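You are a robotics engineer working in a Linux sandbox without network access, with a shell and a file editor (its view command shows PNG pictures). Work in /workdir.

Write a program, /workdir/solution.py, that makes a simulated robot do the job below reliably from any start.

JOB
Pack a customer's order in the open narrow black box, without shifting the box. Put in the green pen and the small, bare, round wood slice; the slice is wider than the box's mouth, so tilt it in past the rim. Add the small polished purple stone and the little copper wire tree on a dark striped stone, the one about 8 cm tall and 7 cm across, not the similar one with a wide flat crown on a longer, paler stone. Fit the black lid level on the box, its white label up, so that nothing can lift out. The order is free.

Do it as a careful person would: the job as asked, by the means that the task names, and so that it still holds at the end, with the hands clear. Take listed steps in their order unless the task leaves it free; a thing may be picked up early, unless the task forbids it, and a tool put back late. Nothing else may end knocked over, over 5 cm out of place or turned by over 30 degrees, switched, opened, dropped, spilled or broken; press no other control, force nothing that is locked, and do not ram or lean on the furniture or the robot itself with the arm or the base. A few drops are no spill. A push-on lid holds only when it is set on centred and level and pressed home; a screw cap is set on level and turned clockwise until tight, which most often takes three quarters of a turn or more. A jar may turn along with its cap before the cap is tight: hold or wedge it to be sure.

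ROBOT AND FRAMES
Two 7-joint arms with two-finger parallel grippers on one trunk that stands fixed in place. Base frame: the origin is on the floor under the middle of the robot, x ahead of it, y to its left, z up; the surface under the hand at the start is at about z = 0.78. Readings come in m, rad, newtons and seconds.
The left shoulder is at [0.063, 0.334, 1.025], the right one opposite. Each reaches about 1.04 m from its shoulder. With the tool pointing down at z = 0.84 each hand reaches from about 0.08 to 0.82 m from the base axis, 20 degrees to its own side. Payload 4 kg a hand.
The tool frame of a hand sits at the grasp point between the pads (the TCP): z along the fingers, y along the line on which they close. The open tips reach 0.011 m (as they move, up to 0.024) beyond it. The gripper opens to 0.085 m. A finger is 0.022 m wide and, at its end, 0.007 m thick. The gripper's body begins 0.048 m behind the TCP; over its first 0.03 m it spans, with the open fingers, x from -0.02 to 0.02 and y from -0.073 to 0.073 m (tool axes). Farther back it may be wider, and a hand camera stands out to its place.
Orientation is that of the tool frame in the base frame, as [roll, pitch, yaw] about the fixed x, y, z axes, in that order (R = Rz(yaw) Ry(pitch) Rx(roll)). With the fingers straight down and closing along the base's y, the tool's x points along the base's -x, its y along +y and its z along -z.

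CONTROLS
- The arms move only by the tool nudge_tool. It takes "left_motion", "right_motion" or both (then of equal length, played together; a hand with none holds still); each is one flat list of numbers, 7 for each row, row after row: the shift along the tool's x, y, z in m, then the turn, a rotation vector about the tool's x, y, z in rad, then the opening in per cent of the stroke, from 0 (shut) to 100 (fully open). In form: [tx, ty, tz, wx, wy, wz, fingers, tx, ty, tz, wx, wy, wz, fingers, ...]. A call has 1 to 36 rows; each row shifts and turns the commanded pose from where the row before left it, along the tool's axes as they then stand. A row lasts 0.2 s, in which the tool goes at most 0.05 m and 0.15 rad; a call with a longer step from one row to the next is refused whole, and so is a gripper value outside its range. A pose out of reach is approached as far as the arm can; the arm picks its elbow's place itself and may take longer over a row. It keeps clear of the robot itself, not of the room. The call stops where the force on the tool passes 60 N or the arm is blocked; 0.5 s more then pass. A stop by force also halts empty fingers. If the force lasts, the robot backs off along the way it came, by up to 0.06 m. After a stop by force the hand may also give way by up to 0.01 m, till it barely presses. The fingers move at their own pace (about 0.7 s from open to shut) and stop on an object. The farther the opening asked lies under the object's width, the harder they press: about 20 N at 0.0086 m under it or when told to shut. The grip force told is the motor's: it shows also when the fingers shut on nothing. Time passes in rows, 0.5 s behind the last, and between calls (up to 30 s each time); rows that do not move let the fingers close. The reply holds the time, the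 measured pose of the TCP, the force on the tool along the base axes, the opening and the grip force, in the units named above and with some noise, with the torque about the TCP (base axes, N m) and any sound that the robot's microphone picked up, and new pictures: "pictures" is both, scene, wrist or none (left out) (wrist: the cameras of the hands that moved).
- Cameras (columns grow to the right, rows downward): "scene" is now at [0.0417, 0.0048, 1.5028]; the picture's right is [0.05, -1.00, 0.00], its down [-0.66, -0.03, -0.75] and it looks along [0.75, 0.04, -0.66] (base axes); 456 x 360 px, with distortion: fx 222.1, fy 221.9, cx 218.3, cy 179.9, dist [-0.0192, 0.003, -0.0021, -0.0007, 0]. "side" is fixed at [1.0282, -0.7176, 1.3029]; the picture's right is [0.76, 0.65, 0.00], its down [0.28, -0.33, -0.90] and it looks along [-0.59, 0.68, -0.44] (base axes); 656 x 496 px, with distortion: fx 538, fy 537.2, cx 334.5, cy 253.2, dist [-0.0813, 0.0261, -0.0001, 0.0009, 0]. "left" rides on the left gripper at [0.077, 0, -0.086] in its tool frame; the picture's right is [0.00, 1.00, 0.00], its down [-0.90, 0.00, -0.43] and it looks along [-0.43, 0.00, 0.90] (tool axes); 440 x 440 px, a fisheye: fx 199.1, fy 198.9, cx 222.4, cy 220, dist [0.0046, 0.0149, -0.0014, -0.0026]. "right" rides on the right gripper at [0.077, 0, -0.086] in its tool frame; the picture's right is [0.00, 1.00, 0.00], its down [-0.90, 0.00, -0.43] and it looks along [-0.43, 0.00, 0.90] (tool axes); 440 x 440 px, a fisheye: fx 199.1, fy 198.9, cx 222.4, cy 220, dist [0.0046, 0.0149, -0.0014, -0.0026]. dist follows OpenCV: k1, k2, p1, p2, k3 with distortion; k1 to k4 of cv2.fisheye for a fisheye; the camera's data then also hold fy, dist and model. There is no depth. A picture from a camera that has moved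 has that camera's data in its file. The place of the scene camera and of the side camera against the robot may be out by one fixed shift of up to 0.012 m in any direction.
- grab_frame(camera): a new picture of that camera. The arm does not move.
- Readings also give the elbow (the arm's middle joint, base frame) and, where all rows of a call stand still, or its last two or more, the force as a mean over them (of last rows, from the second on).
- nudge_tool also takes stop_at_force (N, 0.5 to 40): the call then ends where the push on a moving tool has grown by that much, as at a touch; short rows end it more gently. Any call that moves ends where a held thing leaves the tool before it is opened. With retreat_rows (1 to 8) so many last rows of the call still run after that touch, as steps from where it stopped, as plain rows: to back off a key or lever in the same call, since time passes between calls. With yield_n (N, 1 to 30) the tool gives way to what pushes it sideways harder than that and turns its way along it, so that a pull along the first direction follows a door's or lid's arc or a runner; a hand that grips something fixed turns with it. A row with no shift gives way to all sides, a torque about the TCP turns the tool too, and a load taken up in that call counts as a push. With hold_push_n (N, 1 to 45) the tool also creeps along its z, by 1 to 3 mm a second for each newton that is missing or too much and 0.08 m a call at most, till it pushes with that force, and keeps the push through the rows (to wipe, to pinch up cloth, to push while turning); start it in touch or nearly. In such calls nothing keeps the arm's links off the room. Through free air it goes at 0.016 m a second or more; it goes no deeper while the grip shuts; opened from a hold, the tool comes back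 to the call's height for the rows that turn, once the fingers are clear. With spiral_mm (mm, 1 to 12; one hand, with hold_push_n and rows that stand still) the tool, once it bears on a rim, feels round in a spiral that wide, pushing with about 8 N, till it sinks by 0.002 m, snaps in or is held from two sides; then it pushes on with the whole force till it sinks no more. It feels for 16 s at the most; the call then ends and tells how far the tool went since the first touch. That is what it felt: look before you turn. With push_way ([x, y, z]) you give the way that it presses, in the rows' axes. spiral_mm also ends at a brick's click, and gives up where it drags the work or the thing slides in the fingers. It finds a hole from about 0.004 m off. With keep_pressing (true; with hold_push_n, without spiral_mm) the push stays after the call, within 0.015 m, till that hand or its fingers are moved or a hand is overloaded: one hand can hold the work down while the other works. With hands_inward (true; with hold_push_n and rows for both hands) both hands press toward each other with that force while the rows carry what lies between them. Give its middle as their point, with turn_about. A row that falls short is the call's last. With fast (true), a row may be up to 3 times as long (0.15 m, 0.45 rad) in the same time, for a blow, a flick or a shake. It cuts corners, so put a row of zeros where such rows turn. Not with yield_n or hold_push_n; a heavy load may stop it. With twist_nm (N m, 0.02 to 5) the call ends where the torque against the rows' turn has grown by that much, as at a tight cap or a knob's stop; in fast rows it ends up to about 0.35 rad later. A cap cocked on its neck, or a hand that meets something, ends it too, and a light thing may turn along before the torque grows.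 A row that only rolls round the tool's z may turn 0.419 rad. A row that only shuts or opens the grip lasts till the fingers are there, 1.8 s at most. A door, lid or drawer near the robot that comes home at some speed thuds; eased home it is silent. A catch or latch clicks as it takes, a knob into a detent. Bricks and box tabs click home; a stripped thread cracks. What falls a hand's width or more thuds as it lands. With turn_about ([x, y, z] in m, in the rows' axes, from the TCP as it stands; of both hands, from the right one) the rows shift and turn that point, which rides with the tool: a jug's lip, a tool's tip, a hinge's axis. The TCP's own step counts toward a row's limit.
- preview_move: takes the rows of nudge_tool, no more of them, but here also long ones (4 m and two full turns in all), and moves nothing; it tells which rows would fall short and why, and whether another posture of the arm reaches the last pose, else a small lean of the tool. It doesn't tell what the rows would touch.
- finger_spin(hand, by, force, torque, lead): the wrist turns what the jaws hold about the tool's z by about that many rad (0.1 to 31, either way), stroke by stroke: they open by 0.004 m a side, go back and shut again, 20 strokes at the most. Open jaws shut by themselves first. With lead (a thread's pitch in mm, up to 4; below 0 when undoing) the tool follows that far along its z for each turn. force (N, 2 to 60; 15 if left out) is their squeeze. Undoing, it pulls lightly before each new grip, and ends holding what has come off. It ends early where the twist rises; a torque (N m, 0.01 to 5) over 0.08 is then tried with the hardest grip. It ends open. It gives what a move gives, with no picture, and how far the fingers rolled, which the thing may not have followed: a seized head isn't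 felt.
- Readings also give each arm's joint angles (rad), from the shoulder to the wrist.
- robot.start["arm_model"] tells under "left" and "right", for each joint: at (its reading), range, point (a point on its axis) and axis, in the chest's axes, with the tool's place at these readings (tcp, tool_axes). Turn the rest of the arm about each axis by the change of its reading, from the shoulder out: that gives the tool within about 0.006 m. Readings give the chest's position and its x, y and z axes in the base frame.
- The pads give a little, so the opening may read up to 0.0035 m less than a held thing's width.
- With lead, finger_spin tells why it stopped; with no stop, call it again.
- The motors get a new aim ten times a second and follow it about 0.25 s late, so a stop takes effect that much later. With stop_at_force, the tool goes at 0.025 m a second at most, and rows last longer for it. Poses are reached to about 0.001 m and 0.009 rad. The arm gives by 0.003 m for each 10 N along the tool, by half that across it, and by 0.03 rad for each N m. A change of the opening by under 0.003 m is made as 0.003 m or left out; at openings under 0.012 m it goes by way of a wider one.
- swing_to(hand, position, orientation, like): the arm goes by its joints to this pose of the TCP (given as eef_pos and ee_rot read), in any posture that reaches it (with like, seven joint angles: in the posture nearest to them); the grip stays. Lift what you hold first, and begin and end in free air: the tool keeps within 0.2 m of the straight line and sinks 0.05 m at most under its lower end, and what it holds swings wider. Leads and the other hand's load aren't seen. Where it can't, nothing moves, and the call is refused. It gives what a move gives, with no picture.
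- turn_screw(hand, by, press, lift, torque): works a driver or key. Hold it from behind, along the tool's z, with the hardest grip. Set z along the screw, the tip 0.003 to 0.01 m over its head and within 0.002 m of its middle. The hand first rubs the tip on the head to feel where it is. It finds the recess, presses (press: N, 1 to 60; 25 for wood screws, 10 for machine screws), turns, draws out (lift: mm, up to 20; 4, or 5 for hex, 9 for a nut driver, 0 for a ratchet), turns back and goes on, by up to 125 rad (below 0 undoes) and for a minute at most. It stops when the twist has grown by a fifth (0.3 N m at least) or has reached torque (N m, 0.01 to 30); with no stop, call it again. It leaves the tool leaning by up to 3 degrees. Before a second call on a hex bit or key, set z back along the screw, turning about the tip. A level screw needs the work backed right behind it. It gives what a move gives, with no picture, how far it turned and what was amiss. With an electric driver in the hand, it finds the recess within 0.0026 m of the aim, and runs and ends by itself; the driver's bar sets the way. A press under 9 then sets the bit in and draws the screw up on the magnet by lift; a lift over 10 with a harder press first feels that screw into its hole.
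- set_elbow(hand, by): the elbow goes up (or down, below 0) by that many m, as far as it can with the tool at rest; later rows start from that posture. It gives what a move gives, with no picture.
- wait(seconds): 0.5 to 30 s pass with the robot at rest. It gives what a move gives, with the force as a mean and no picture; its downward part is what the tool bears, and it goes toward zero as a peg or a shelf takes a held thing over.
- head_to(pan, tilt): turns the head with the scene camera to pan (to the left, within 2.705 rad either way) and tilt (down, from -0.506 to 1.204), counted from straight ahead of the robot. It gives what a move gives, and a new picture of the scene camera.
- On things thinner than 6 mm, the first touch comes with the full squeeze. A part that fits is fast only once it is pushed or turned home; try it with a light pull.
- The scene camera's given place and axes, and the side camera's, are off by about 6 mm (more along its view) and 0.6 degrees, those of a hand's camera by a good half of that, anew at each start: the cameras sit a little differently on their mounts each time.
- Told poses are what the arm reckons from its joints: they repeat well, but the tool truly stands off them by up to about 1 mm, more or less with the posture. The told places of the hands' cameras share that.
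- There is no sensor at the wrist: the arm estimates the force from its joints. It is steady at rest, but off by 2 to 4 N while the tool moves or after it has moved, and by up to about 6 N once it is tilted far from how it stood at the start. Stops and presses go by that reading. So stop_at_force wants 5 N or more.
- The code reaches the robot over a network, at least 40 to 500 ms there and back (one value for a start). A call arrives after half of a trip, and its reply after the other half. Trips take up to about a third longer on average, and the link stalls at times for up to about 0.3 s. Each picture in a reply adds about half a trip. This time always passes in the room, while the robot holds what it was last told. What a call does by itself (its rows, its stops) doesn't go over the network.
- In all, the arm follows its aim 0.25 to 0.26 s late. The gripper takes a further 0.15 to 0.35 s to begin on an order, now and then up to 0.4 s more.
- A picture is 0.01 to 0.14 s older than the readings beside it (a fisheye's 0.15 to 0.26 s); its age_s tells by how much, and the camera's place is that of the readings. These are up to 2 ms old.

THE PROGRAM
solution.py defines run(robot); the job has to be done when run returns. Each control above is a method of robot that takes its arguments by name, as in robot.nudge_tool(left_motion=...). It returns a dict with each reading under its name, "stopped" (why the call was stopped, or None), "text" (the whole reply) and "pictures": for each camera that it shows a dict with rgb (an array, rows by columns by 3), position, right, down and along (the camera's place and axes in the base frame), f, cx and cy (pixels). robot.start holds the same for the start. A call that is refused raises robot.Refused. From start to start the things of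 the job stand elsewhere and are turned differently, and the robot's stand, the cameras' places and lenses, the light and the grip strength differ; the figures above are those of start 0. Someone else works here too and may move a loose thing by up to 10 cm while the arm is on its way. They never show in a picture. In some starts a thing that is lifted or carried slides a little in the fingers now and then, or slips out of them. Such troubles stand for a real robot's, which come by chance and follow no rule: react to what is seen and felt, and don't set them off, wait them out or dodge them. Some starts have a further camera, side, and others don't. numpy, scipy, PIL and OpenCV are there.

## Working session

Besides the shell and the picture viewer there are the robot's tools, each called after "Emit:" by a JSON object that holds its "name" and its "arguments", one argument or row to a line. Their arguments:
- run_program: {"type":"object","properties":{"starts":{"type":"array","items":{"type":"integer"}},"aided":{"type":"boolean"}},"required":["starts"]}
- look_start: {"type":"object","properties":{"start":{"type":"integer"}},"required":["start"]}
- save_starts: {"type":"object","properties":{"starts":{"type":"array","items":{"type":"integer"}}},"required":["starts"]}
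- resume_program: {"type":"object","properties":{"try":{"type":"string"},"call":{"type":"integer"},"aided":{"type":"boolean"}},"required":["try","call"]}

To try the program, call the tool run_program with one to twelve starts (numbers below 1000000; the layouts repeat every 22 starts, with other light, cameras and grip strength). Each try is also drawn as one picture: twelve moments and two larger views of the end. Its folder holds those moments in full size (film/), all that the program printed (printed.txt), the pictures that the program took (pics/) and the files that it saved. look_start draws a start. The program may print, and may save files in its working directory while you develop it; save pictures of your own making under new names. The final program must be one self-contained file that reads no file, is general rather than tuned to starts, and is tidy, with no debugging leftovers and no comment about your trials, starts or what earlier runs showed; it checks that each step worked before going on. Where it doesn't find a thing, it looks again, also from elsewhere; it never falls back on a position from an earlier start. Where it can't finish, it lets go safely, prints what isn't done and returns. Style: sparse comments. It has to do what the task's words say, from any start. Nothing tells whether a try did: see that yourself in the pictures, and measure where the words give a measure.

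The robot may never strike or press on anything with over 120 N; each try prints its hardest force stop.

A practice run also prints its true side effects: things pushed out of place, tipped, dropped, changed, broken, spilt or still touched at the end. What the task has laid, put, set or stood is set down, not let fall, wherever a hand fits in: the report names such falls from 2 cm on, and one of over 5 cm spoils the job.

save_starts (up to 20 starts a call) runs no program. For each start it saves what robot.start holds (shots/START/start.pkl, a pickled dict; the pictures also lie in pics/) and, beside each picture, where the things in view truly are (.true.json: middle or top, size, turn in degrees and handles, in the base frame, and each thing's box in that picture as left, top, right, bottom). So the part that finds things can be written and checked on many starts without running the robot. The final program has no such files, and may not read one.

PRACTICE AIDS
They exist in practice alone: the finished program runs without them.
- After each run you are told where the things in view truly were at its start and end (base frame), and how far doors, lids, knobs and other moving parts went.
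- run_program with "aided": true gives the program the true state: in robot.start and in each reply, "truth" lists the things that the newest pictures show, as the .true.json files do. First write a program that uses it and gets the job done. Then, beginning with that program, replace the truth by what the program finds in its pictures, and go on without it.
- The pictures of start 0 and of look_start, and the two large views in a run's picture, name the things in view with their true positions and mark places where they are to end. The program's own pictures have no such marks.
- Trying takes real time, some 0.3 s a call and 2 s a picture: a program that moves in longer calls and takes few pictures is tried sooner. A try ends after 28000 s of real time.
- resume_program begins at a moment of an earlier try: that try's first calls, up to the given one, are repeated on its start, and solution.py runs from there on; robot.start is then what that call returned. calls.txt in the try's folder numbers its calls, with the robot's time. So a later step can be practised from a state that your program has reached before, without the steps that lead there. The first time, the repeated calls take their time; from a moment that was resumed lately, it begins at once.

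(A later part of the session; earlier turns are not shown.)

Emit:
{"name": "resume_program", "arguments": {
  "try": "010_start9",
  "call": 26,
  "aided": true
}}

```text
start 9: the program ran to its end; ended at 76 s after 15 calls; force stops 0; side effects: tumbled amethyst on the floor; picture: runs/011_start9/film.png
truly, at the start (base frame, m): pen middle [0.5, -0.108, 0.785], turned 49.0 degrees; black packing box middle [0.425, 0.083, 0.828], turned 22.0 degrees; small wood slice middle [0.588, -0.238, 0.787], turned 170.0 degrees; little copper tree middle [0.602, 0.028, 0.82], turned 119.0 degrees; tumbled amethyst middle [0.481, -0.334, 0.787], turned -42.0 degrees; black packing box lid middle [0.559, 0.438, 0.794], turned -104.0 degrees
truly, at the end (base frame, m): pen middle [0.412, 0.07, 0.788], turned -74.0 degrees; black packing box middle [0.425, 0.083, 0.828], turned 22.0 degrees; small wood slice middle [0.588, -0.238, 0.787], turned 170.0 degrees; little copper tree middle [0.602, 0.028, 0.82], turned 119.0 degrees; tumbled amethyst middle [0.596, -1.062, 0.007], turned 45.0 degrees; black packing box lid middle [0.559, 0.438, 0.794], turned -104.0 degrees; jade carving middle [0.77, -0.358, 0.854], turned -90.0 degrees; white pitted pebble middle [0.768, -0.359, 0.822], turned -90.0 degrees; bead lavender pot middle [0.757, -0.277, 0.833], turned -90.0 degrees; coiled wire willow middle [0.797, -0.379, 0.903], turned -90.0 degrees; amber chip tree middle [0.794, -0.219, 0.862], turned -90.0 degrees; garnet chip tree middle [0.762, -0.141, 0.821], turned -90.0 degrees; blue crystal tree middle [0.878, -0.279, 0.846], turned -90.0 degrees; small bead plant middle [0.742, -0.036, 0.815], turned -90.0 degrees; black chip tree middle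 [0.826, -0.087, 0.838], turned -90.0 degrees; crooked copper tree middle [0.862, -0.162, 0.845], turned -90.0 degrees
0.0452 0.0 [ 0.  0. 20.] -42.0 0 [0.481, -0.334, 0.787]
0.0216 35.9 [ 1.  0. 20.] -42.0 0 [0.481, -0.334, 0.787]
0.0216 35.6 [ 0.  1. 20.] -42.0 0 [0.481, -0.334, 0.812]
0.0216 35.5 [ 0.  0. 20.] -42.0 0 [0.481, -0.334, 0.837]
0.0216 35.4 [ 1.  0. 20.] -42.0 0 [0.48, -0.333, 0.862]
stopped in row 2 (right hand): the held thing left the tool; the commanded pose is now the measured one
0.0112 0.0 [ -64. -133.  341.] -29.0 23 [0.441, -0.475, 0.566]
0.0112 0.0 [-573. -468.  923.] 45.0 180 [0.596, -1.062, 0.007]
0.0112 0.1 [-571. -469.  949.] 45.0 180 [0.596, -1.062, 0.007]
```

```bash
cd /workdir && ls && cat src/a_geom.py
```

```text
hull.npz
lib0.py
mont.py
pics
prog.py
runs
shots
solution.py
src
start0
t1.py
t2.py
t3.py
t4.py
t5.py
t6.py
t7.py
tools_truth.py
treeviews.pkl
v
vis0.py
"""Packs pen, purple stone, wood slice and wire tree into the black box and fits the lid."""
from collections import namedtuple
from functools import lru_cache
from itertools import product

import cv2
import numpy as np
from scipy.optimize import least_squares
from scipy.spatial.transform import Rotation

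TABLE = 0.78
# Length, width and height. A thing's frame lies under its middle, with x along its length.
SIZE = {
    "box": (0.162, 0.067, 0.097),
    "lid": (0.170, 0.075, 0.028),
    "pen": (0.142, 0.012, 0.010),
    "stone": (0.028, 0.022, 0.014),
    "slice": (0.068, 0.068, 0.014),
    "tree": (0.073, 0.059, 0.079),
}
INNER = (0.079, 0.0315)
FLOOR = 0.003
RIM = SIZE["box"][2]

SHOULDER = {"left": np.array([0.063, 0.334, 1.025]), "right": np.array([0.063, -0.334, 1.025])}
OUTWARD = {"left": 1, "right": -1}
UPPER_ARM, FOREARM, WRIST = 0.4208, 0.3145, 0.3095
STROKE = 0.0852
CAMERA = np.array([0.077, 0.0, -0.086])
TRAVEL = TABLE + 0.125


# ---------------------------------------------------------------- poses

def turn(x=0.0, y=0.0, z=0.0):
    T = np.eye(4)
    T[:3, :3] = cv2.Rodrigues(np.array([x, y, z], float))[0]
    return T


def shift(x=0.0, y=0.0, z=0.0):
    T = np.eye(4)
    T[:3, 3] = x, y, z
    return T


def on_table(x, y, yaw=0.0):
    return shift(x, y, TABLE) @ turn(z=yaw)


def apply(T, points):
    return np.asarray(points) @ T[:3, :3].T + T[:3, 3]


def inverse(T):
    return np.linalg.inv(T)


def heading(T):
    return np.arctan2(T[1, 0], T[0, 0])


def wrap(angle):
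    return (angle + np.pi) % (2 * np.pi) - np.pi


def unit(v):
    return v / (np.linalg.norm(v, axis=-1, keepdims=True) + 1e-12)


DOWN = turn(y=np.pi)
HALF_TURN = turn(z=np.pi)


def lean_and_yaw(T):
    axis = np.cross([0, 0, -1], T[:3, 2])
    lean = unit(axis) * np.arctan2(np.linalg.norm(axis), -T[2, 2])
    return lean, heading(turn(*-lean) @ T @ DOWN)


def tool_pose(position, lean, yaw):
    return shift(*position) @ turn(*lean) @ turn(z=yaw) @ DOWN


# ---------------------------------------------------------------- the arm and its hand

def posture(hand, T):
    """Shoulder-to-wrist distance, wrist bend and wrist roll, with the elbow up and a little out."""
    wrist = T[:3, 3] - WRIST * T[:3, 2]
    span = np.linalg.norm(wrist - SHOULDER[hand])
    way = (wrist - SHOULDER[hand]) / span
    d = np.clip(span, 0.2, 0.73)
    along = (d * d + UPPER_ARM ** 2 - FOREARM ** 2) / (2 * d)
    side = unit(np.array([-way[1], way[0], 0.0]))
    out = 0.8 * np.cross(way, side) + 0.6 * OUTWARD[hand] * side
    forearm = unit((d - along) * way - np.sqrt(UPPER_ARM ** 2 - along ** 2) * out) @ T[:3, :3]
    return span, np.arccos(np.clip(forearm[2], -1, 1)), np.arctan2(forearm[1], -forearm[0]) % (2 * np.pi)


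def strain(hand, T):
    """0 for an easy pose, rising toward the arm's limits, infinite beyond them."""
    span, bend, roll = posture(hand, T)
    roll = abs(roll - np.pi)
    if not (0.33 < span < 0.715 and 0.6 < bend < 1.92 and roll < 2.7):
        return np.inf
    excess = (span - 0.66) / 0.055, (0.42 - span) / 0.09, (bend - 1.7) / 0.3, (0.9 - bend) / 0.3, (roll - 2.1) / 0.6
    return sum(max(e, 0.0) ** 2 for e in excess)


def tip_reach(gap):
    return np.sqrt(0.0571 ** 2 - (gap / 2 - 0.005) ** 2) - 0.032


def block(low, high, spacing):
    axes = [np.linspace(a, b, int(np.ceil((b - a) / spacing)) + 1) for a, b in zip(low, high)]
    return np.array(list(product(*axes)))


@lru_cache(maxsize=None)
def hand_points(gap):
    """Points on the outside of the gripper, in the tool frame."""
    y, z = gap / 2, tip_reach(gap)
    knuckle = np.interp(gap, [0, 0.03, 0.064, 0.085], [0.062, 0.066, 0.069, 0.069])
    knuckle_z = np.interp(gap, [0, 0.03, 0.064, 0.085], [-0.063, -0.070, -0.079, -0.087])
    outline = np.array([
        (0.011, y, z), (0.011, y + 0.007, z), (0.011, y + 0.007, z - 0.006), (0.009, y + 0.014, z - 0.007),
        (0.011, y + 0.014, z - 0.038), (0.014, y + 0.029, z - 0.045), (0.016, y + 0.032, z - 0.052),
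        (0.016, knuckle, knuckle_z), (0.016, knuckle - 0.003, knuckle_z - 0.008), (0.022, 0.040, -0.085),
        (0.034, 0.030, -0.100)])
    edge = np.vstack([np.linspace(a, b, int(np.linalg.norm(b - a) / 0.008) + 2) for a, b in zip(outline, outline[1:])])
    parts = [edge * (sx, sy, 1) for sx in (-1, 0, 1) for sy in (-1, 1)]
    parts.append(block((-0.02, -y - 0.01, z - 0.045), (0.02, y + 0.01, z - 0.045), 0.02))
    parts.append(block((-0.058, -0.02, -0.125), (-0.03, 0.02, -0.085), 0.02))
    parts.append(block((0.06, -0.018, -0.12), (0.1, 0.018, -0.082), 0.02))
    parts.append(block((-0.08, -0.045, -0.18), (0.08, 0.045, -0.155), 0.04))
    ring = np.linspace(0, 2 * np.pi, 12, endpoint=False)
    for depth in np.arange(-0.11, -0.36, -0.04):
        parts.append(np.column_stack([0.047 * np.cos(ring), 0.047 * np.sin(ring), np.full(12, depth)]))
    return np.vstack(parts)


@lru_cache(maxsize=None)
def thing_points(name):
    length, width, height = SIZE[name]
    if name == "slice":
        ring = np.linspace(0, 2 * np.pi, 24, endpoint=False)
        return np.array([(length / 2 * np.cos(a), width / 2 * np.sin(a), z) for a in ring for z in (0, height)])
    return block((-length / 2, -width / 2, 0), (length / 2, width / 2, height), 0.02)


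def distance_to(name, pose, points):
    half = np.array(SIZE[name]) / 2
    local = apply(inverse(pose), points) - (0, 0, half[2])
    if name in ("slice", "tree"):
        out = np.column_stack([np.hypot(local[:, 0], local[:, 1]) - half[0], abs(local[:, 2]) - half[2]])
    else:
        out = abs(local) - half
    return (np.linalg.norm(np.maximum(out, 0), axis=1) + np.minimum(out.max(1), 0)).min()
```

```bash
cd /workdir && cat src/c_plan.py
```

```text
# ---------------------------------------------------------------- planning

# pose: the tool in the thing's frame; opening: the gap on the way in; width: the gap that holds it.
Grip = namedtuple("Grip", "pose opening width cost")
# target: where the thing is to be let go, in the box's frame or (for a stop-over) on the table.
Plan = namedtuple("Plan", "cost hand grip target")

PEN_SLOPE = np.radians(26)
SLICE_SLOPE = np.radians(50)
TREE_TURN = np.radians(10)
TREE_CROWN = np.array([0.003, 0.001, 0.0])


def grip_at(point, yaw, width, opening, tips, pitch=0.0, roll=0.0, cost=0.0):
    """Fingers that close along the y of a frame turned by yaw, their lowest corner at height tips."""
    attitude = turn(z=yaw) @ turn(x=roll) @ turn(y=pitch) @ DOWN
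    end = tip_reach(width)
    corners = apply(attitude, [(x, y, 0.006) for x in (-0.011, 0.011) for y in (-width / 2, width / 2)])
    pose = shift(point[0], point[1], tips - corners[:, 2].min()) @ attitude @ shift(z=0.006 - end)
    return [Grip(pose @ flip, opening, width, cost) for flip in (np.eye(4), HALF_TURN)]


def packing_grips(name):
    grips = []
    if name == "pen":
        for yaw, reach, opening in product((0, np.pi), (0.048, 0.035), (0.035, 0.024)):
            cost = (0.048 - reach) * 60 + (0.035 - opening) * 40
            grips += grip_at((reach * np.cos(yaw), 0), yaw, 0.011, opening, 0.002, PEN_SLOPE, cost=cost)
    elif name == "stone":
        for yaw, pitch in product(np.radians([0, -20, 20, 90]), np.radians([0, -15, 15, -30, 30])):
            cost = abs(pitch) + 0.6 * abs(yaw)
            grips += grip_at((0, 0), yaw, 0.022 + 0.006 * abs(np.sin(yaw)), 0.045, 0.002, pitch, cost=cost)
    elif name == "slice":
        for yaw, pitch in product(np.radians(np.arange(0, 360, 15)), (SLICE_SLOPE, SLICE_SLOPE - 0.1)):
            grips += grip_at((0, 0), yaw, 0.068, STROKE, 0.002, pitch, cost=4 * (SLICE_SLOPE - pitch))
    elif name == "tree":
        for pitch in np.radians([0, -8, 8]):
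            grips += grip_at(TREE_CROWN, TREE_TURN - np.pi / 2, 0.065, STROKE, 0.046, pitch, cost=5 * abs(pitch))
    else:
        for reach, pitch in product((0, -0.02, 0.02), np.radians([0, -12, 12, -24, 24])):
            grips += grip_at((reach, 0), 0, 0.075, STROKE, 0.008, pitch, cost=3 * abs(pitch) + 40 * abs(reach))
    return grips


def shifting_grips(name):
    grips = []
    pitches = np.radians([0, -15, 15, -30, 30])
    if name == "pen":
        for reach, pitch, roll in product((0, -0.025, 0.025), pitches, np.radians([0, -12, 12])):
            grips += grip_at((reach, 0), 0, 0.011, 0.03, 0.002, pitch, roll, abs(pitch) + 3 * abs(roll) + 20 * abs(reach))
    elif name == "slice":
        for yaw, pitch in product(np.radians(np.arange(0, 180, 15)), pitches):
            grips += grip_at((0, 0), yaw, 0.068, STROKE, 0.002, pitch, cost=abs(pitch))
    elif name == "tree":
        for pitch, roll in product(pitches, np.radians([0, 12, 22, 28])):
            grips += grip_at((-0.007, -0.006), TREE_TURN, 0.045, 0.07, 0.038, pitch, roll, abs(pitch) + abs(roll) + 0.3)
        for pitch in pitches:
            grips += grip_at(TREE_CROWN, TREE_TURN - np.pi / 2, 0.065, STROKE, 0.046, pitch, cost=abs(pitch))
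    else:
        grips = packing_grips(name)
    return grips


def packing_attitudes(name, grip, end):
    """Ways to hold the tool over the box, in its frame, each with a cost. The slice goes to the given end."""
    along = [turn(z=yaw) @ DOWN for yaw in (np.pi / 2, -np.pi / 2)]
    if name == "pen":
        ways = [turn(z=yaw + skew) @ DOWN for yaw in (0, np.pi) for skew in (-0.15, 0.15)]
        return [(T, 0.0 if (T @ inverse(grip.pose))[0, 3] * end < 0 else 0.5) for T in ways]
    if name == "stone":
        return [(turn(y=-end * lean) @ T, 2 * (0.35 - lean)) for T in along for lean in (0.35, 0.2, 0.0)]
    if name == "slice":
        return [(turn(y=-end * lean) @ T, 5 * (0.35 - lean)) for T in along for lean in (0.35, 0.2, 0.0)]
    if name == "tree":
        places = [(turn(z=-TREE_TURN) if end > 0 else turn(z=np.pi - TREE_TURN), 0.0)]
    else:
        places = [(np.eye(4), 0.0), (HALF_TURN, 0.0)]
    return [(T @ shift(*-grip.pose[:3, 3]) @ grip.pose, cost) for T, cost in places]


def way_in(name, held, width, attitude, end):
    """Tool poses in the box's frame, from above the rim down to where the thing meets the floor."""
    load = apply(attitude @ held, thing_points(name))
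    body = apply(attitude, hand_points(round(width + 0.005, 3)))
    middle = (load.min(0) + load.max(0)) / 2
    top = max(RIM + 0.012 - load[:, 2].min(), RIM + 0.012 - body[:, 2].min())
    if name == "lid":
        bottom = RIM + 0.002 - SIZE["lid"][2] - load[:, 2].min()
        return [shift(-middle[0], -middle[1], z) @ attitude for z in (top, bottom)]
    if name == "pen":
        low_end = load[load[:, 2].argmin(), 0]
        x = np.sign(low_end) * (INNER[0] - 0.009) - low_end
        return [shift(x, 0, z) @ attitude for z in (top, RIM - 0.017)]
    bottom = FLOOR - min(load[:, 2].min(), body[:, 2].min())
    wanted = (-end if name == "tree" else end) * (0.045 if name != "tree" else 0.04) - middle[0]
    if name == "tree":
        bottom += 0.004
        load, middle[1] = load * (0.9, 1, 1), apply(attitude @ held, (0, 0, 0))[1]
    points = np.vstack([load, body])
    poses = []
    for z in np.linspace(top, bottom, 9):
        inside = points[points[:, 2] + min(z, top - 0.03) < RIM + 0.001, 0]
        low, high = -INNER[0] + 0.004 - inside.min(), INNER[0] - 0.004 - inside.max()
        x = np.clip(wanted, low, high) if low < high else (low + high) / 2
        poses.append(shift(x, -middle[1], z) @ attitude)
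    return poses


def raised(T, grip, name):
    """The same pose, lifted until hand and load pass over everything on the bench."""
    points = np.vstack([hand_points(STROKE), hand_points(0.0), apply(inverse(grip.pose), thing_points(name))])
    return shift(z=max(TRAVEL - apply(T, points)[:, 2].min(), 0)) @ T


class Bench:
    """What is known of the things on the bench, and the moves that it allows."""

    def __init__(self):
        self.things = {}
        self.front, self.back, self.right = 0.40, 0.67, -0.40

    def clearance(self, points, ignore, among_stock=False):
        gaps = [distance_to(name, pose, points) for name, pose in self.things.items() if name != ignore]
        if not among_stock:
            beyond = points[:, 0] - (self.back - 0.015)
            above = points[:, 2] - TABLE - np.clip(0.115 + 1.2 * (beyond - 0.03), 0.115, 0.3)
            gaps.append(np.maximum(-beyond, above).min())
        return min(gaps, default=1.0)

    def grip_cost(self, hand, name, pose, grip):
        T = pose @ grip.pose
        cost = strain(hand, T)
        if cost < np.inf:
            cost += strain(hand, raised(T, grip, name)) + grip.cost
        if cost == np.inf:
            return cost
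        among_stock = name == "tree" and pose[0, 3] > self.back - 0.01
        points = apply(T, np.vstack([hand_points(grip.opening), hand_points(round(grip.width, 3))]))
        room = self.clearance(points, name, among_stock)
        if room < 0.002:
            return np.inf
        if among_stock:
            # The stock stands in rows, so the fingers have most room in front and behind.
            cost += 6 * abs(T[1, 1]) + 40 * max(points[:, 0].max() - pose[0, 3] - 0.05, 0)
        return cost + 3 * max(1 - room / 0.018, 0) ** 2

    def packing_cost(self, hand, name, grip, attitude, end):
        box = self.things["box"]
        way = way_in(name, inverse(grip.pose), grip.width, attitude, end)
        cost = strain(hand, raised(box @ way[0], grip, name)) + strain(hand, box @ way[-1])
        if cost < np.inf:
            points = apply(box @ way[-1], hand_points(round(grip.width, 3)))
            if self.clearance(points[points[:, 2] > TABLE + RIM], "box", among_stock=name != "slice") < 0.002:
                return np.inf
        return cost

    def packing_plan(self, name, end, pose=None, hands=SHOULDER):
        pose = self.things[name] if pose is None else pose
        best = None
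        for hand in hands:
            picks = [(self.grip_cost(hand, name, pose, grip), grip) for grip in packing_grips(name)]
            for pick, grip in sorted(picks, key=lambda p: p[0]):
                if pick >= (best.cost if best else np.inf):
                    break
                for attitude, extra in packing_attitudes(name, grip, end):
                    cost = pick + extra + self.packing_cost(hand, name, grip, attitude, end)
                    if cost < (best.cost if best else np.inf):
                        best = Plan(cost, hand, grip, attitude)
        return best

    def free_spots(self, name):
        """Poses on the open bench for a stop-over, the most roomy and nearest to the middle first."""
        half = SIZE[name][0] / 2
        spots = []
        yaws = (0.0,) if name == "slice" else np.radians(np.arange(0, 360 if name == "tree" else 180, 45))
        for x, y, yaw in product(np.arange(self.front + 0.05, self.back - 0.06, 0.03), np.arange(-0.3, 0.5, 0.04), yaws):
            pose = on_table(x, y, yaw)
            points = apply(pose, thing_points(name))
            room = min(self.clearance(points, name), 2.5 * (points[:, 0].min() - self.front), y - half - self.right)
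            if room > 0.025:
                spots.append((abs(y - self.things["box"][1, 3] / 2) - 6 * min(room, 0.07), pose))
        return [pose for _, pose in sorted(spots, key=lambda s: s[0])]

    def shifting_plan(self, name, end):
        """A move to a spot on the bench from which the thing can then be packed."""
        grips = shifting_grips(name)
        picks = [(self.grip_cost(hand, name, self.things[name], grip), hand, grip) for hand in SHOULDER for grip in grips]
        picks = sorted((p for p in picks if p[0] < np.inf), key=lambda p: p[0])[:8]
        best, tried = None, 0
        for spot in self.free_spots(name)[:120] if picks else ():
            cost, hand, grip = min(((c + self.grip_cost(h, name, spot, g), h, g) for c, h, g in picks), key=lambda p: p[0])
            if cost >= (best.cost if best else np.inf):
                continue
            onward = self.packing_plan(name, end, spot)
            if onward and cost + onward.cost < (best.cost if best else np.inf):
                best = Plan(cost + onward.cost, hand, grip, spot)
            tried += 1
            if best and tried >= 16:
                break
        return best
```

```bash
cd /workdir && cat src/d_move.py src/x_aided.py
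```

```text
# ---------------------------------------------------------------- moving

class Trouble(Exception):
    """A step did not work out; the caller looks again and tries anew."""


class Arms:
    def __init__(self, robot):
        self.robot = robot
        self.state = robot.start
        self.opening = {hand: STROKE for hand in SHOULDER}

    def pose(self, hand):
        T = shift(*self.state[hand + "_eef_pos"])
        T[:3, :3] = Rotation.from_euler("xyz", self.state[hand + "_ee_rot"]).as_matrix()
        return T

    def gap(self, hand):
        return self.state[hand + "_finger_gap"]

    def path(self, hand, goals, step, spin):
        """Evenly spaced poses through the goals, turning the way that the wrist's end stops allow."""
        poses = [self.pose(hand)]
        roll = np.pi + OUTWARD[hand] * self.state[hand + "_joint angles"][6]
        for goal in goals:
            a, b = poses[-1][:3, 3], goal[:3, 3]
            (lean_a, yaw_a), (lean_b, yaw_b) = lean_and_yaw(poses[-1]), lean_and_yaw(goal)
            swing = wrap(yaw_b - yaw_a)

            def at(t):
                return tool_pose(a + (b - a) * t, lean_a + (lean_b - lean_a) * t, yaw_a + swing * t)

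            rolls = [posture(hand, at(t))[2] for t in np.linspace(0, 1, 12)]
            reached = roll + np.unwrap(rolls)[-1] - rolls[0]
            if abs(swing) > 0.25 or np.linalg.norm(b - a) > 0.16:
                laps = np.round((reached - rolls[-1]) / (2 * np.pi))
                swing, reached = swing + 2 * np.pi * laps, reached - 2 * np.pi * laps
            roll = reached
            count = max(np.linalg.norm(b - a) / step, (abs(swing) + np.linalg.norm(lean_b - lean_a)) / spin, 1)
            poses += [at(t) for t in np.linspace(0, 1, int(np.ceil(count)) + 1)[1:]]
        return poses

    def rows(self, hand, poses):
        steps = [inverse(a) @ b for a, b in zip(poses, poses[1:])]
        fingers = float(np.clip(100 * self.opening[hand] / STROKE, 0, 100))
        return [[*S[:3, 3], *Rotation.from_matrix(S[:3, :3]).as_rotvec(), fingers] for S in steps]

    def play(self, paths, **options):
        """Runs the paths of one or both hands together. Returns why the robot stopped early, or None."""
        count = max(len(poses) for poses in paths.values())
        rows = {hand: self.rows(hand, poses + poses[-1:] * (count - len(poses))) for hand, poses in paths.items()}
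        for first in range(0, count - 1, 36):
            motions = {hand + "_motion": [float(v) for row in r[first:first + 36] for v in row] for hand, r in rows.items()}
            self.state = self.robot.nudge_tool(**motions, **options)
            if self.state["stopped"]:
                break
        return self.state["stopped"]

    def miss(self, hand, goal):
        error = inverse(goal) @ self.pose(hand)
        return np.linalg.norm(error[:3, 3]) + 0.1 * Rotation.from_matrix(error[:3, :3]).magnitude()

    def go(self, hand, *goals, step=0.04, spin=0.14):
        stopped = self.play({hand: self.path(hand, goals, step, spin)})
        if not stopped and self.miss(hand, goals[-1]) > 0.006:
            stopped = self.play({hand: self.path(hand, goals[-1:], step, spin)})
        if stopped or self.miss(hand, goals[-1]) > 0.01:
            raise Trouble(f"the {hand} hand did not get there ({stopped})")

    def settle(self, hand, goal):
        """Takes out the last millimetre of error."""
        for _ in range(3):
            here = self.pose(hand)
            if self.miss(hand, goal) < 0.0009:
                break
            error = inverse(here) @ goal
            part = here @ shift(*0.7 * error[:3, 3]) @ turn(*0.7 * Rotation.from_matrix(error[:3, :3]).as_rotvec())
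            self.play({hand: [here, part, part]})

    def feel(self, hand, *goals, force=6.0):
        """Moves slowly through the goals until something is touched. Returns whether it was."""
        return bool(self.play({hand: self.path(hand, goals, 0.005, 0.04)}, stop_at_force=force))

    def fingers(self, hand, opening):
        self.opening[hand] = min(max(opening, 0.0), STROKE)
        self.play({hand: [self.pose(hand)] * 4})
        return self.gap(hand)

    def lift(self, hand, height, **options):
        self.go(hand, shift(z=height) @ self.pose(hand), **options)


NAMES={'black packing box':'box','black packing box lid':'lid','pen':'pen','tumbled amethyst':'stone','small wood slice':'slice','little copper tree':'tree'}
import pickle
LOG=open('log.txt','w'); SHOTS=[]
def log(*a): print(*a,file=LOG,flush=True)
def parked(hand): return tool_pose((0.25,0.52*OUTWARD[hand],1.13),np.zeros(3),-OUTWARD[hand]*-1.2)

class Job:
    def __init__(self, robot):
        self.robot=robot; self.arms=Arms(robot); self.bench=Bench(); self.active=None; self.raw={}; self.packed=[]
        self.take(robot.start)
        self.bench.back=0.72; self.bench.front=0.39; self.bench.right=-0.42
    def take(self,r):
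        for t in r['truth']:
            if t['name'] in NAMES:
                n=NAMES[t['name']]; self.raw[n]=t
                if n not in self.packed: self.bench.things[n]=on_table(*t['centre'][:2],np.radians(t['yaw']+(90 if 'box' in t['name'] else 0)))
    def look(self,cam,tag):
        r=self.robot.grab_frame(camera=cam); self.take(r)
        d=dict(r['pictures'][cam]); d.update(tag=tag,cam=cam,truth=r['truth'],poses={h:self.arms.pose(h) for h in SHOULDER},gaps={h:self.arms.gap(h) for h in SHOULDER}); SHOTS.append(d)
    def rel(self,n,T=None):
        t=self.raw[n]; B=self.bench.things['box'] if T is None else T
        return '%s %s yaw %.0f tilt %s z %s'%(n,np.round(apply(inverse(B),t['centre'])*1000),t['yaw']-np.degrees(heading(B)),t['tilt'],t['foot_top_z'])
    def use(self,hand):
        if self.active and self.active!=hand: self.arms.go(self.active,parked(self.active))
        self.active=hand
    def pick(self,name,plan):
        arms,hand,grip=self.arms,plan.hand,plan.grip
        self.use(hand)
        arms.opening[hand]=grip.opening
        T=self.bench.things[name]@grip.pose
        arms.go(hand,raised(T,grip,name)); old=self.bench.things[name]
        self.look(hand,'pre '+name)
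        if np.abs(old-self.bench.things[name]).max()>0.004: raise Trouble('moved')
        arms.go(hand,shift(z=SIZE[name][2]*0.6+0.01)@T); arms.settle(hand,shift(z=SIZE[name][2]*0.6+0.01)@T)
        t=arms.feel(hand,T)
        g=arms.fingers(hand,grip.width-0.011)
        log('pick',name,hand,'touch',t,'miss %.4f'%arms.miss(hand,T),'gap',g,arms.state[hand+'_gripper_force'])
        arms.go(hand,raised(T,grip,name),step=0.02)
        self.look(hand,'held '+name)
        log('  held',arms.gap(hand),self.rel(name,arms.pose(hand)@inverse(grip.pose)))
        if arms.gap(hand)<grip.width-0.008: raise Trouble('lost')
    def pack(self,name,end):
        arms=self.arms
        plan=self.bench.packing_plan(name,end)
        if plan is None:
            plan=self.bench.shifting_plan(name,end); hand=plan.hand
            self.pick(name,plan); T=plan.target@plan.grip.pose
            arms.go(hand,raised(T,plan.grip,name),shift(z=0.015)@T,step=0.03,spin=0.12)
            arms.feel(hand,shift(z=-0.002)@T); arms.fingers(hand,plan.grip.opening)
            arms.go(hand,raised(T,plan.grip,name)); self.look(hand,'shifted '+name); log('  shifted',self.rel(name,plan.target))
            return False
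        hand,grip=plan.hand,plan.grip
        self.pick(name,plan); box=self.bench.things['box']
        way=[box@T for T in way_in(name,inverse(grip.pose),grip.width,plan.target,end)]
        arms.go(hand,raised(way[0],grip,name),way[0],step=0.03,spin=0.12); arms.settle(hand,way[0])
        self.look(hand,'over '+name); log('  over',arms.gap(hand),self.rel(name,arms.pose(hand)@inverse(grip.pose)))
        if arms.gap(hand)<grip.width-0.008: raise Trouble('lost')
        t=arms.feel(hand,*way[1:])
        self.look(hand,'down '+name)
        log('  down touch',t,np.round((arms.pose(hand)-way[-1])[:3,3]*1000,1),self.rel(name),'|',self.rel('box',box))
        arms.fingers(hand,arms.gap(hand)+0.006)
        z=arms.pose(hand)[2,3]
        t=arms.feel(hand,*[T for T in way[::-1] if T[2,3]>z+0.002])
        arms.go(hand,raised(way[0],grip,name))
        self.packed.append(name); del self.bench.things[name]
        self.look(hand,'after '+name); log('  after',t,' | '.join(self.rel(n) for n in self.packed),'|',self.rel('box',box))
        return True

def run(robot):
    job=Job(robot); arms=job.arms
    arms.play({h:arms.path(h,[parked(h)],0.04,0.14) for h in SHOULDER})
    try:
        for name in ('pen','stone','slice','tree','lid'):
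            for _ in range(5):
                try:
                    if job.pack(name,1): break
                except Trouble as e:
                    log('TROUBLE',e); arms.fingers(job.active,STROKE)
    finally:
        pickle.dump(SHOTS,open('log.pkl','wb'))
```

```bash
cd /workdir && cat vis0.py mont.py tools_truth.py t7.py; ls runs
```

```text
import numpy as np, cv2, pickle
from scipy.spatial.transform import Rotation as Rot
from scipy.optimize import least_squares
from mont import mont
class View:
    def __init__(s,d,cal=np.zeros(6)):
        s.d=d; s.rgb=d['rgb']; s.A0=np.array([d['right'],d['down'],d['along']],float).T
        u,_,vt=np.linalg.svd(s.A0); s.A0=u@vt
        s.p0=np.array(d['position'],float); s.set(cal)
    def set(s,cal):
        s.p=s.p0+s.A0@cal[:3]; s.A=s.A0@Rot.from_rotvec(cal[3:6]).as_matrix(); return s
    def proj(s,X):
        c=(np.asarray(X)-s.p)@s.A; d=s.d; k=d['dist']
        if d['model']=='fisheye':
            r=np.hypot(c[...,0],c[...,1])+1e-12; t=np.arctan2(r,c[...,2]); t2=t*t
            g=t*(1+t2*(k[0]+t2*(k[1]+t2*(k[2]+t2*k[3]))))/r
            x,y=c[...,0]*g,c[...,1]*g
        else:
            z=np.maximum(c[...,2],1e-3); a,b=c[...,0]/z,c[...,1]/z; r2=a*a+b*b; g=1+r2*(k[0]+r2*(k[1]+r2*k[4]))
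            x=a*g+2*k[2]*a*b+k[3]*(r2+2*a*a); y=b*g+k[2]*(r2+2*b*b)+2*k[3]*a*b
        return np.stack([d['f']*x+d['cx'],d['fy']*y+d['cy']],-1)
    def ray(s,uv):
        d=s.d; k=d['dist']; uv=np.asarray(uv,float)
        x=(uv[...,0]-d['cx'])/d['f']; y=(uv[...,1]-d['cy'])/d['fy']; r=np.hypot(x,y)+1e-12; t=r.copy()
        for _ in range(8):
            t2=t*t; t=r/(1+t2*(k[0]+t2*(k[1]+t2*(k[2]+t2*k[3]))))
        return np.stack([np.sin(t)*x/r,np.sin(t)*y/r,np.cos(t)],-1)@s.A.T
    def hit(s,uv,z):
        r=s.ray(uv); return s.p+r*((z-s.p[2])/r[...,2])[...,None]
    def sample(s,X,img=None,interp=cv2.INTER_LINEAR):
        uv=s.proj(X).astype(np.float32)
        return cv2.remap(s.rgb if img is None else img,uv[...,0],uv[...,1],interp)
def grid(c,half,res,z,yaw=0):
    g=np.arange(-half,half,res)+res/2; a,b=np.meshgrid(-g,-g,indexing='ij')
    return np.stack([c[0]+a*np.cos(yaw)-b*np.sin(yaw),c[1]+a*np.sin(yaw)+b*np.cos(yaw),np.full_like(a,z)],-1)
def calib(L,c,half=0.2):
    V=[View(d) for d in L]; G=grid(c,half,0.0008,0.78); sift=cv2.SIFT_create(contrastThreshold=0.005); F=[]
    for v in V:
        uv=v.proj(G); im=cv2.cvtColor(v.sample(G),cv2.COLOR_RGB2GRAY)
        m=((np.hypot(uv[...,0]-220,uv[...,1]-220)<205)&(uv[...,1]<245)).astype(np.uint8)
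        kp,de=sift.detectAndCompute(im,m); P=np.array([k.pt for k in kp])
        X=np.stack([G[0,0,0]-P[:,1]*0.0008,G[0,0,1]-P[:,0]*0.0008,np.full(len(P),0.78)],-1)
        F.append((X,v.proj(X),de))
    M=[]
    for i in range(len(V)):
        for j in range(i):
            ms=cv2.BFMatcher().knnMatch(F[i][2],F[j][2],k=2)
            ms=[(m.queryIdx,m.trainIdx) for m,n in ms if m.distance<0.7*n.distance and np.linalg.norm(F[i][0][m.queryIdx]-F[j][0][m.trainIdx])<0.02]
            if len(ms)>8: ms=np.array(ms); M.append((i,j,F[i][1][ms[:,0]],F[j][1][ms[:,1]]))
    def res(x):
        for v in V: v.set(x)
        return np.concatenate([(V[i].hit(a,0.78)-V[j].hit(b,0.78))[:,:2].ravel()*1000 for i,j,a,b in M])
    r=least_squares(res,np.zeros(6),loss='cauchy',f_scale=0.6,x_scale=0.001)
    print('cal',np.round(r.x*1000,2),len(r.fun),np.median(abs(r.fun)).round(2))
    res(r.x)
    return V,r.x
import sys,cv2,numpy as np,pickle
def mont(ims,cols,out,scale=1):
    ims=[cv2.resize(i,None,fx=scale,fy=scale,interpolation=cv2.INTER_CUBIC) if scale!=1 else i for i in ims]
    h=max(i.shape[0] for i in ims); w=max(i.shape[1] for i in ims)
    rows=(len(ims)+cols-1)//cols
    o=np.zeros((rows*h,cols*w,3),np.uint8)
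    for k,i in enumerate(ims):
        if i.ndim==2: i=np.dstack([i]*3)
        o[k//cols*h:k//cols*h+i.shape[0],k%cols*w:k%cols*w+i.shape[1]]=i
    cv2.imwrite(out,o[...,::-1])
import json,glob,pickle
def truth(s):
    out={}
    for f in glob.glob(f'shots/{s}/pics/*.true.json'):
        for t in json.load(open(f))['things']:
            out[t['name']]=t
    return out
if __name__=='__main__':
  for s in range(26):
    t=truth(s); d=pickle.load(open(f'shots/{s}/start.pkl','rb'))
    print(s, list(d['pictures']), d['left_eef_pos'], d['right_eef_pos'], d['head pan, tilt'], d['chest position'], d['pictures']['scene']['position'])
    for n in sorted(t): print('    ',n,t[n]['centre'],t[n]['size'],t[n]['yaw'],t[n]['tilt'],t[n]['foot_top_z'])
import time,sys
exec(open('src/a_geom.py').read()); exec(open('src/c_plan.py').read())
from tools_truth import truth
NAMES={'black packing box':'box','black packing box lid':'lid','pen':'pen','tumbled amethyst':'stone','small wood slice':'slice','little copper tree':'tree'}
OFF={0:(.05,0),1:(.05,.05),2:(.05,.05),3:(.1,.1),4:(0,0.05),5:(.1,.1),6:(.05,0),7:(.05,.05),8:(.05,.1),9:(.05,.05),10:(.05,.05),11:(.05,.1),12:(.05,.05),13:(.05,0),14:(.1,.05),15:(0,.1),16:(.1,.1),17:(.05,.05),18:(0,.05),19:(.05,.05),20:(.05,.1),21:(0,.05)}
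def bench(s):
    b=Bench()
    for n,t in truth(s).items():
        if n in NAMES: b.things[NAMES[n]]=on_table(*t['centre'][:2],np.radians(t['yaw']+(90 if 'box' in n else 0)))
    b.back=0.67+OFF[s][0]; b.front=b.back-0.335; b.right=-0.49+OFF[s][1]
    return b
if __name__=='__main__':
  for s in range(22):
   for end in (1,-1):
    b=bench(s); out=[]; t0=time.time()
    for n in ('pen','stone','slice','tree','lid'):
        p=b.packing_plan(n,end)
        if p: out.append('%s %s%.1f'%(n,p.hand[0],p.cost))
        else:
            p=b.shifting_plan(n,end); out.append('%s VIA %s'%(n,'%s%.1f'%(p.hand[0],p.cost) if p else 'NONE'))
        del b.things[n]
    print(s,end,' | '.join(out),'%.0fs'%(time.time()-t0))
003_start1
004_start13
004_start15
004_start9
005_start2
006_start12
007_start15
008_start8
009_start13
010_start13
010_start9
011_start9
```

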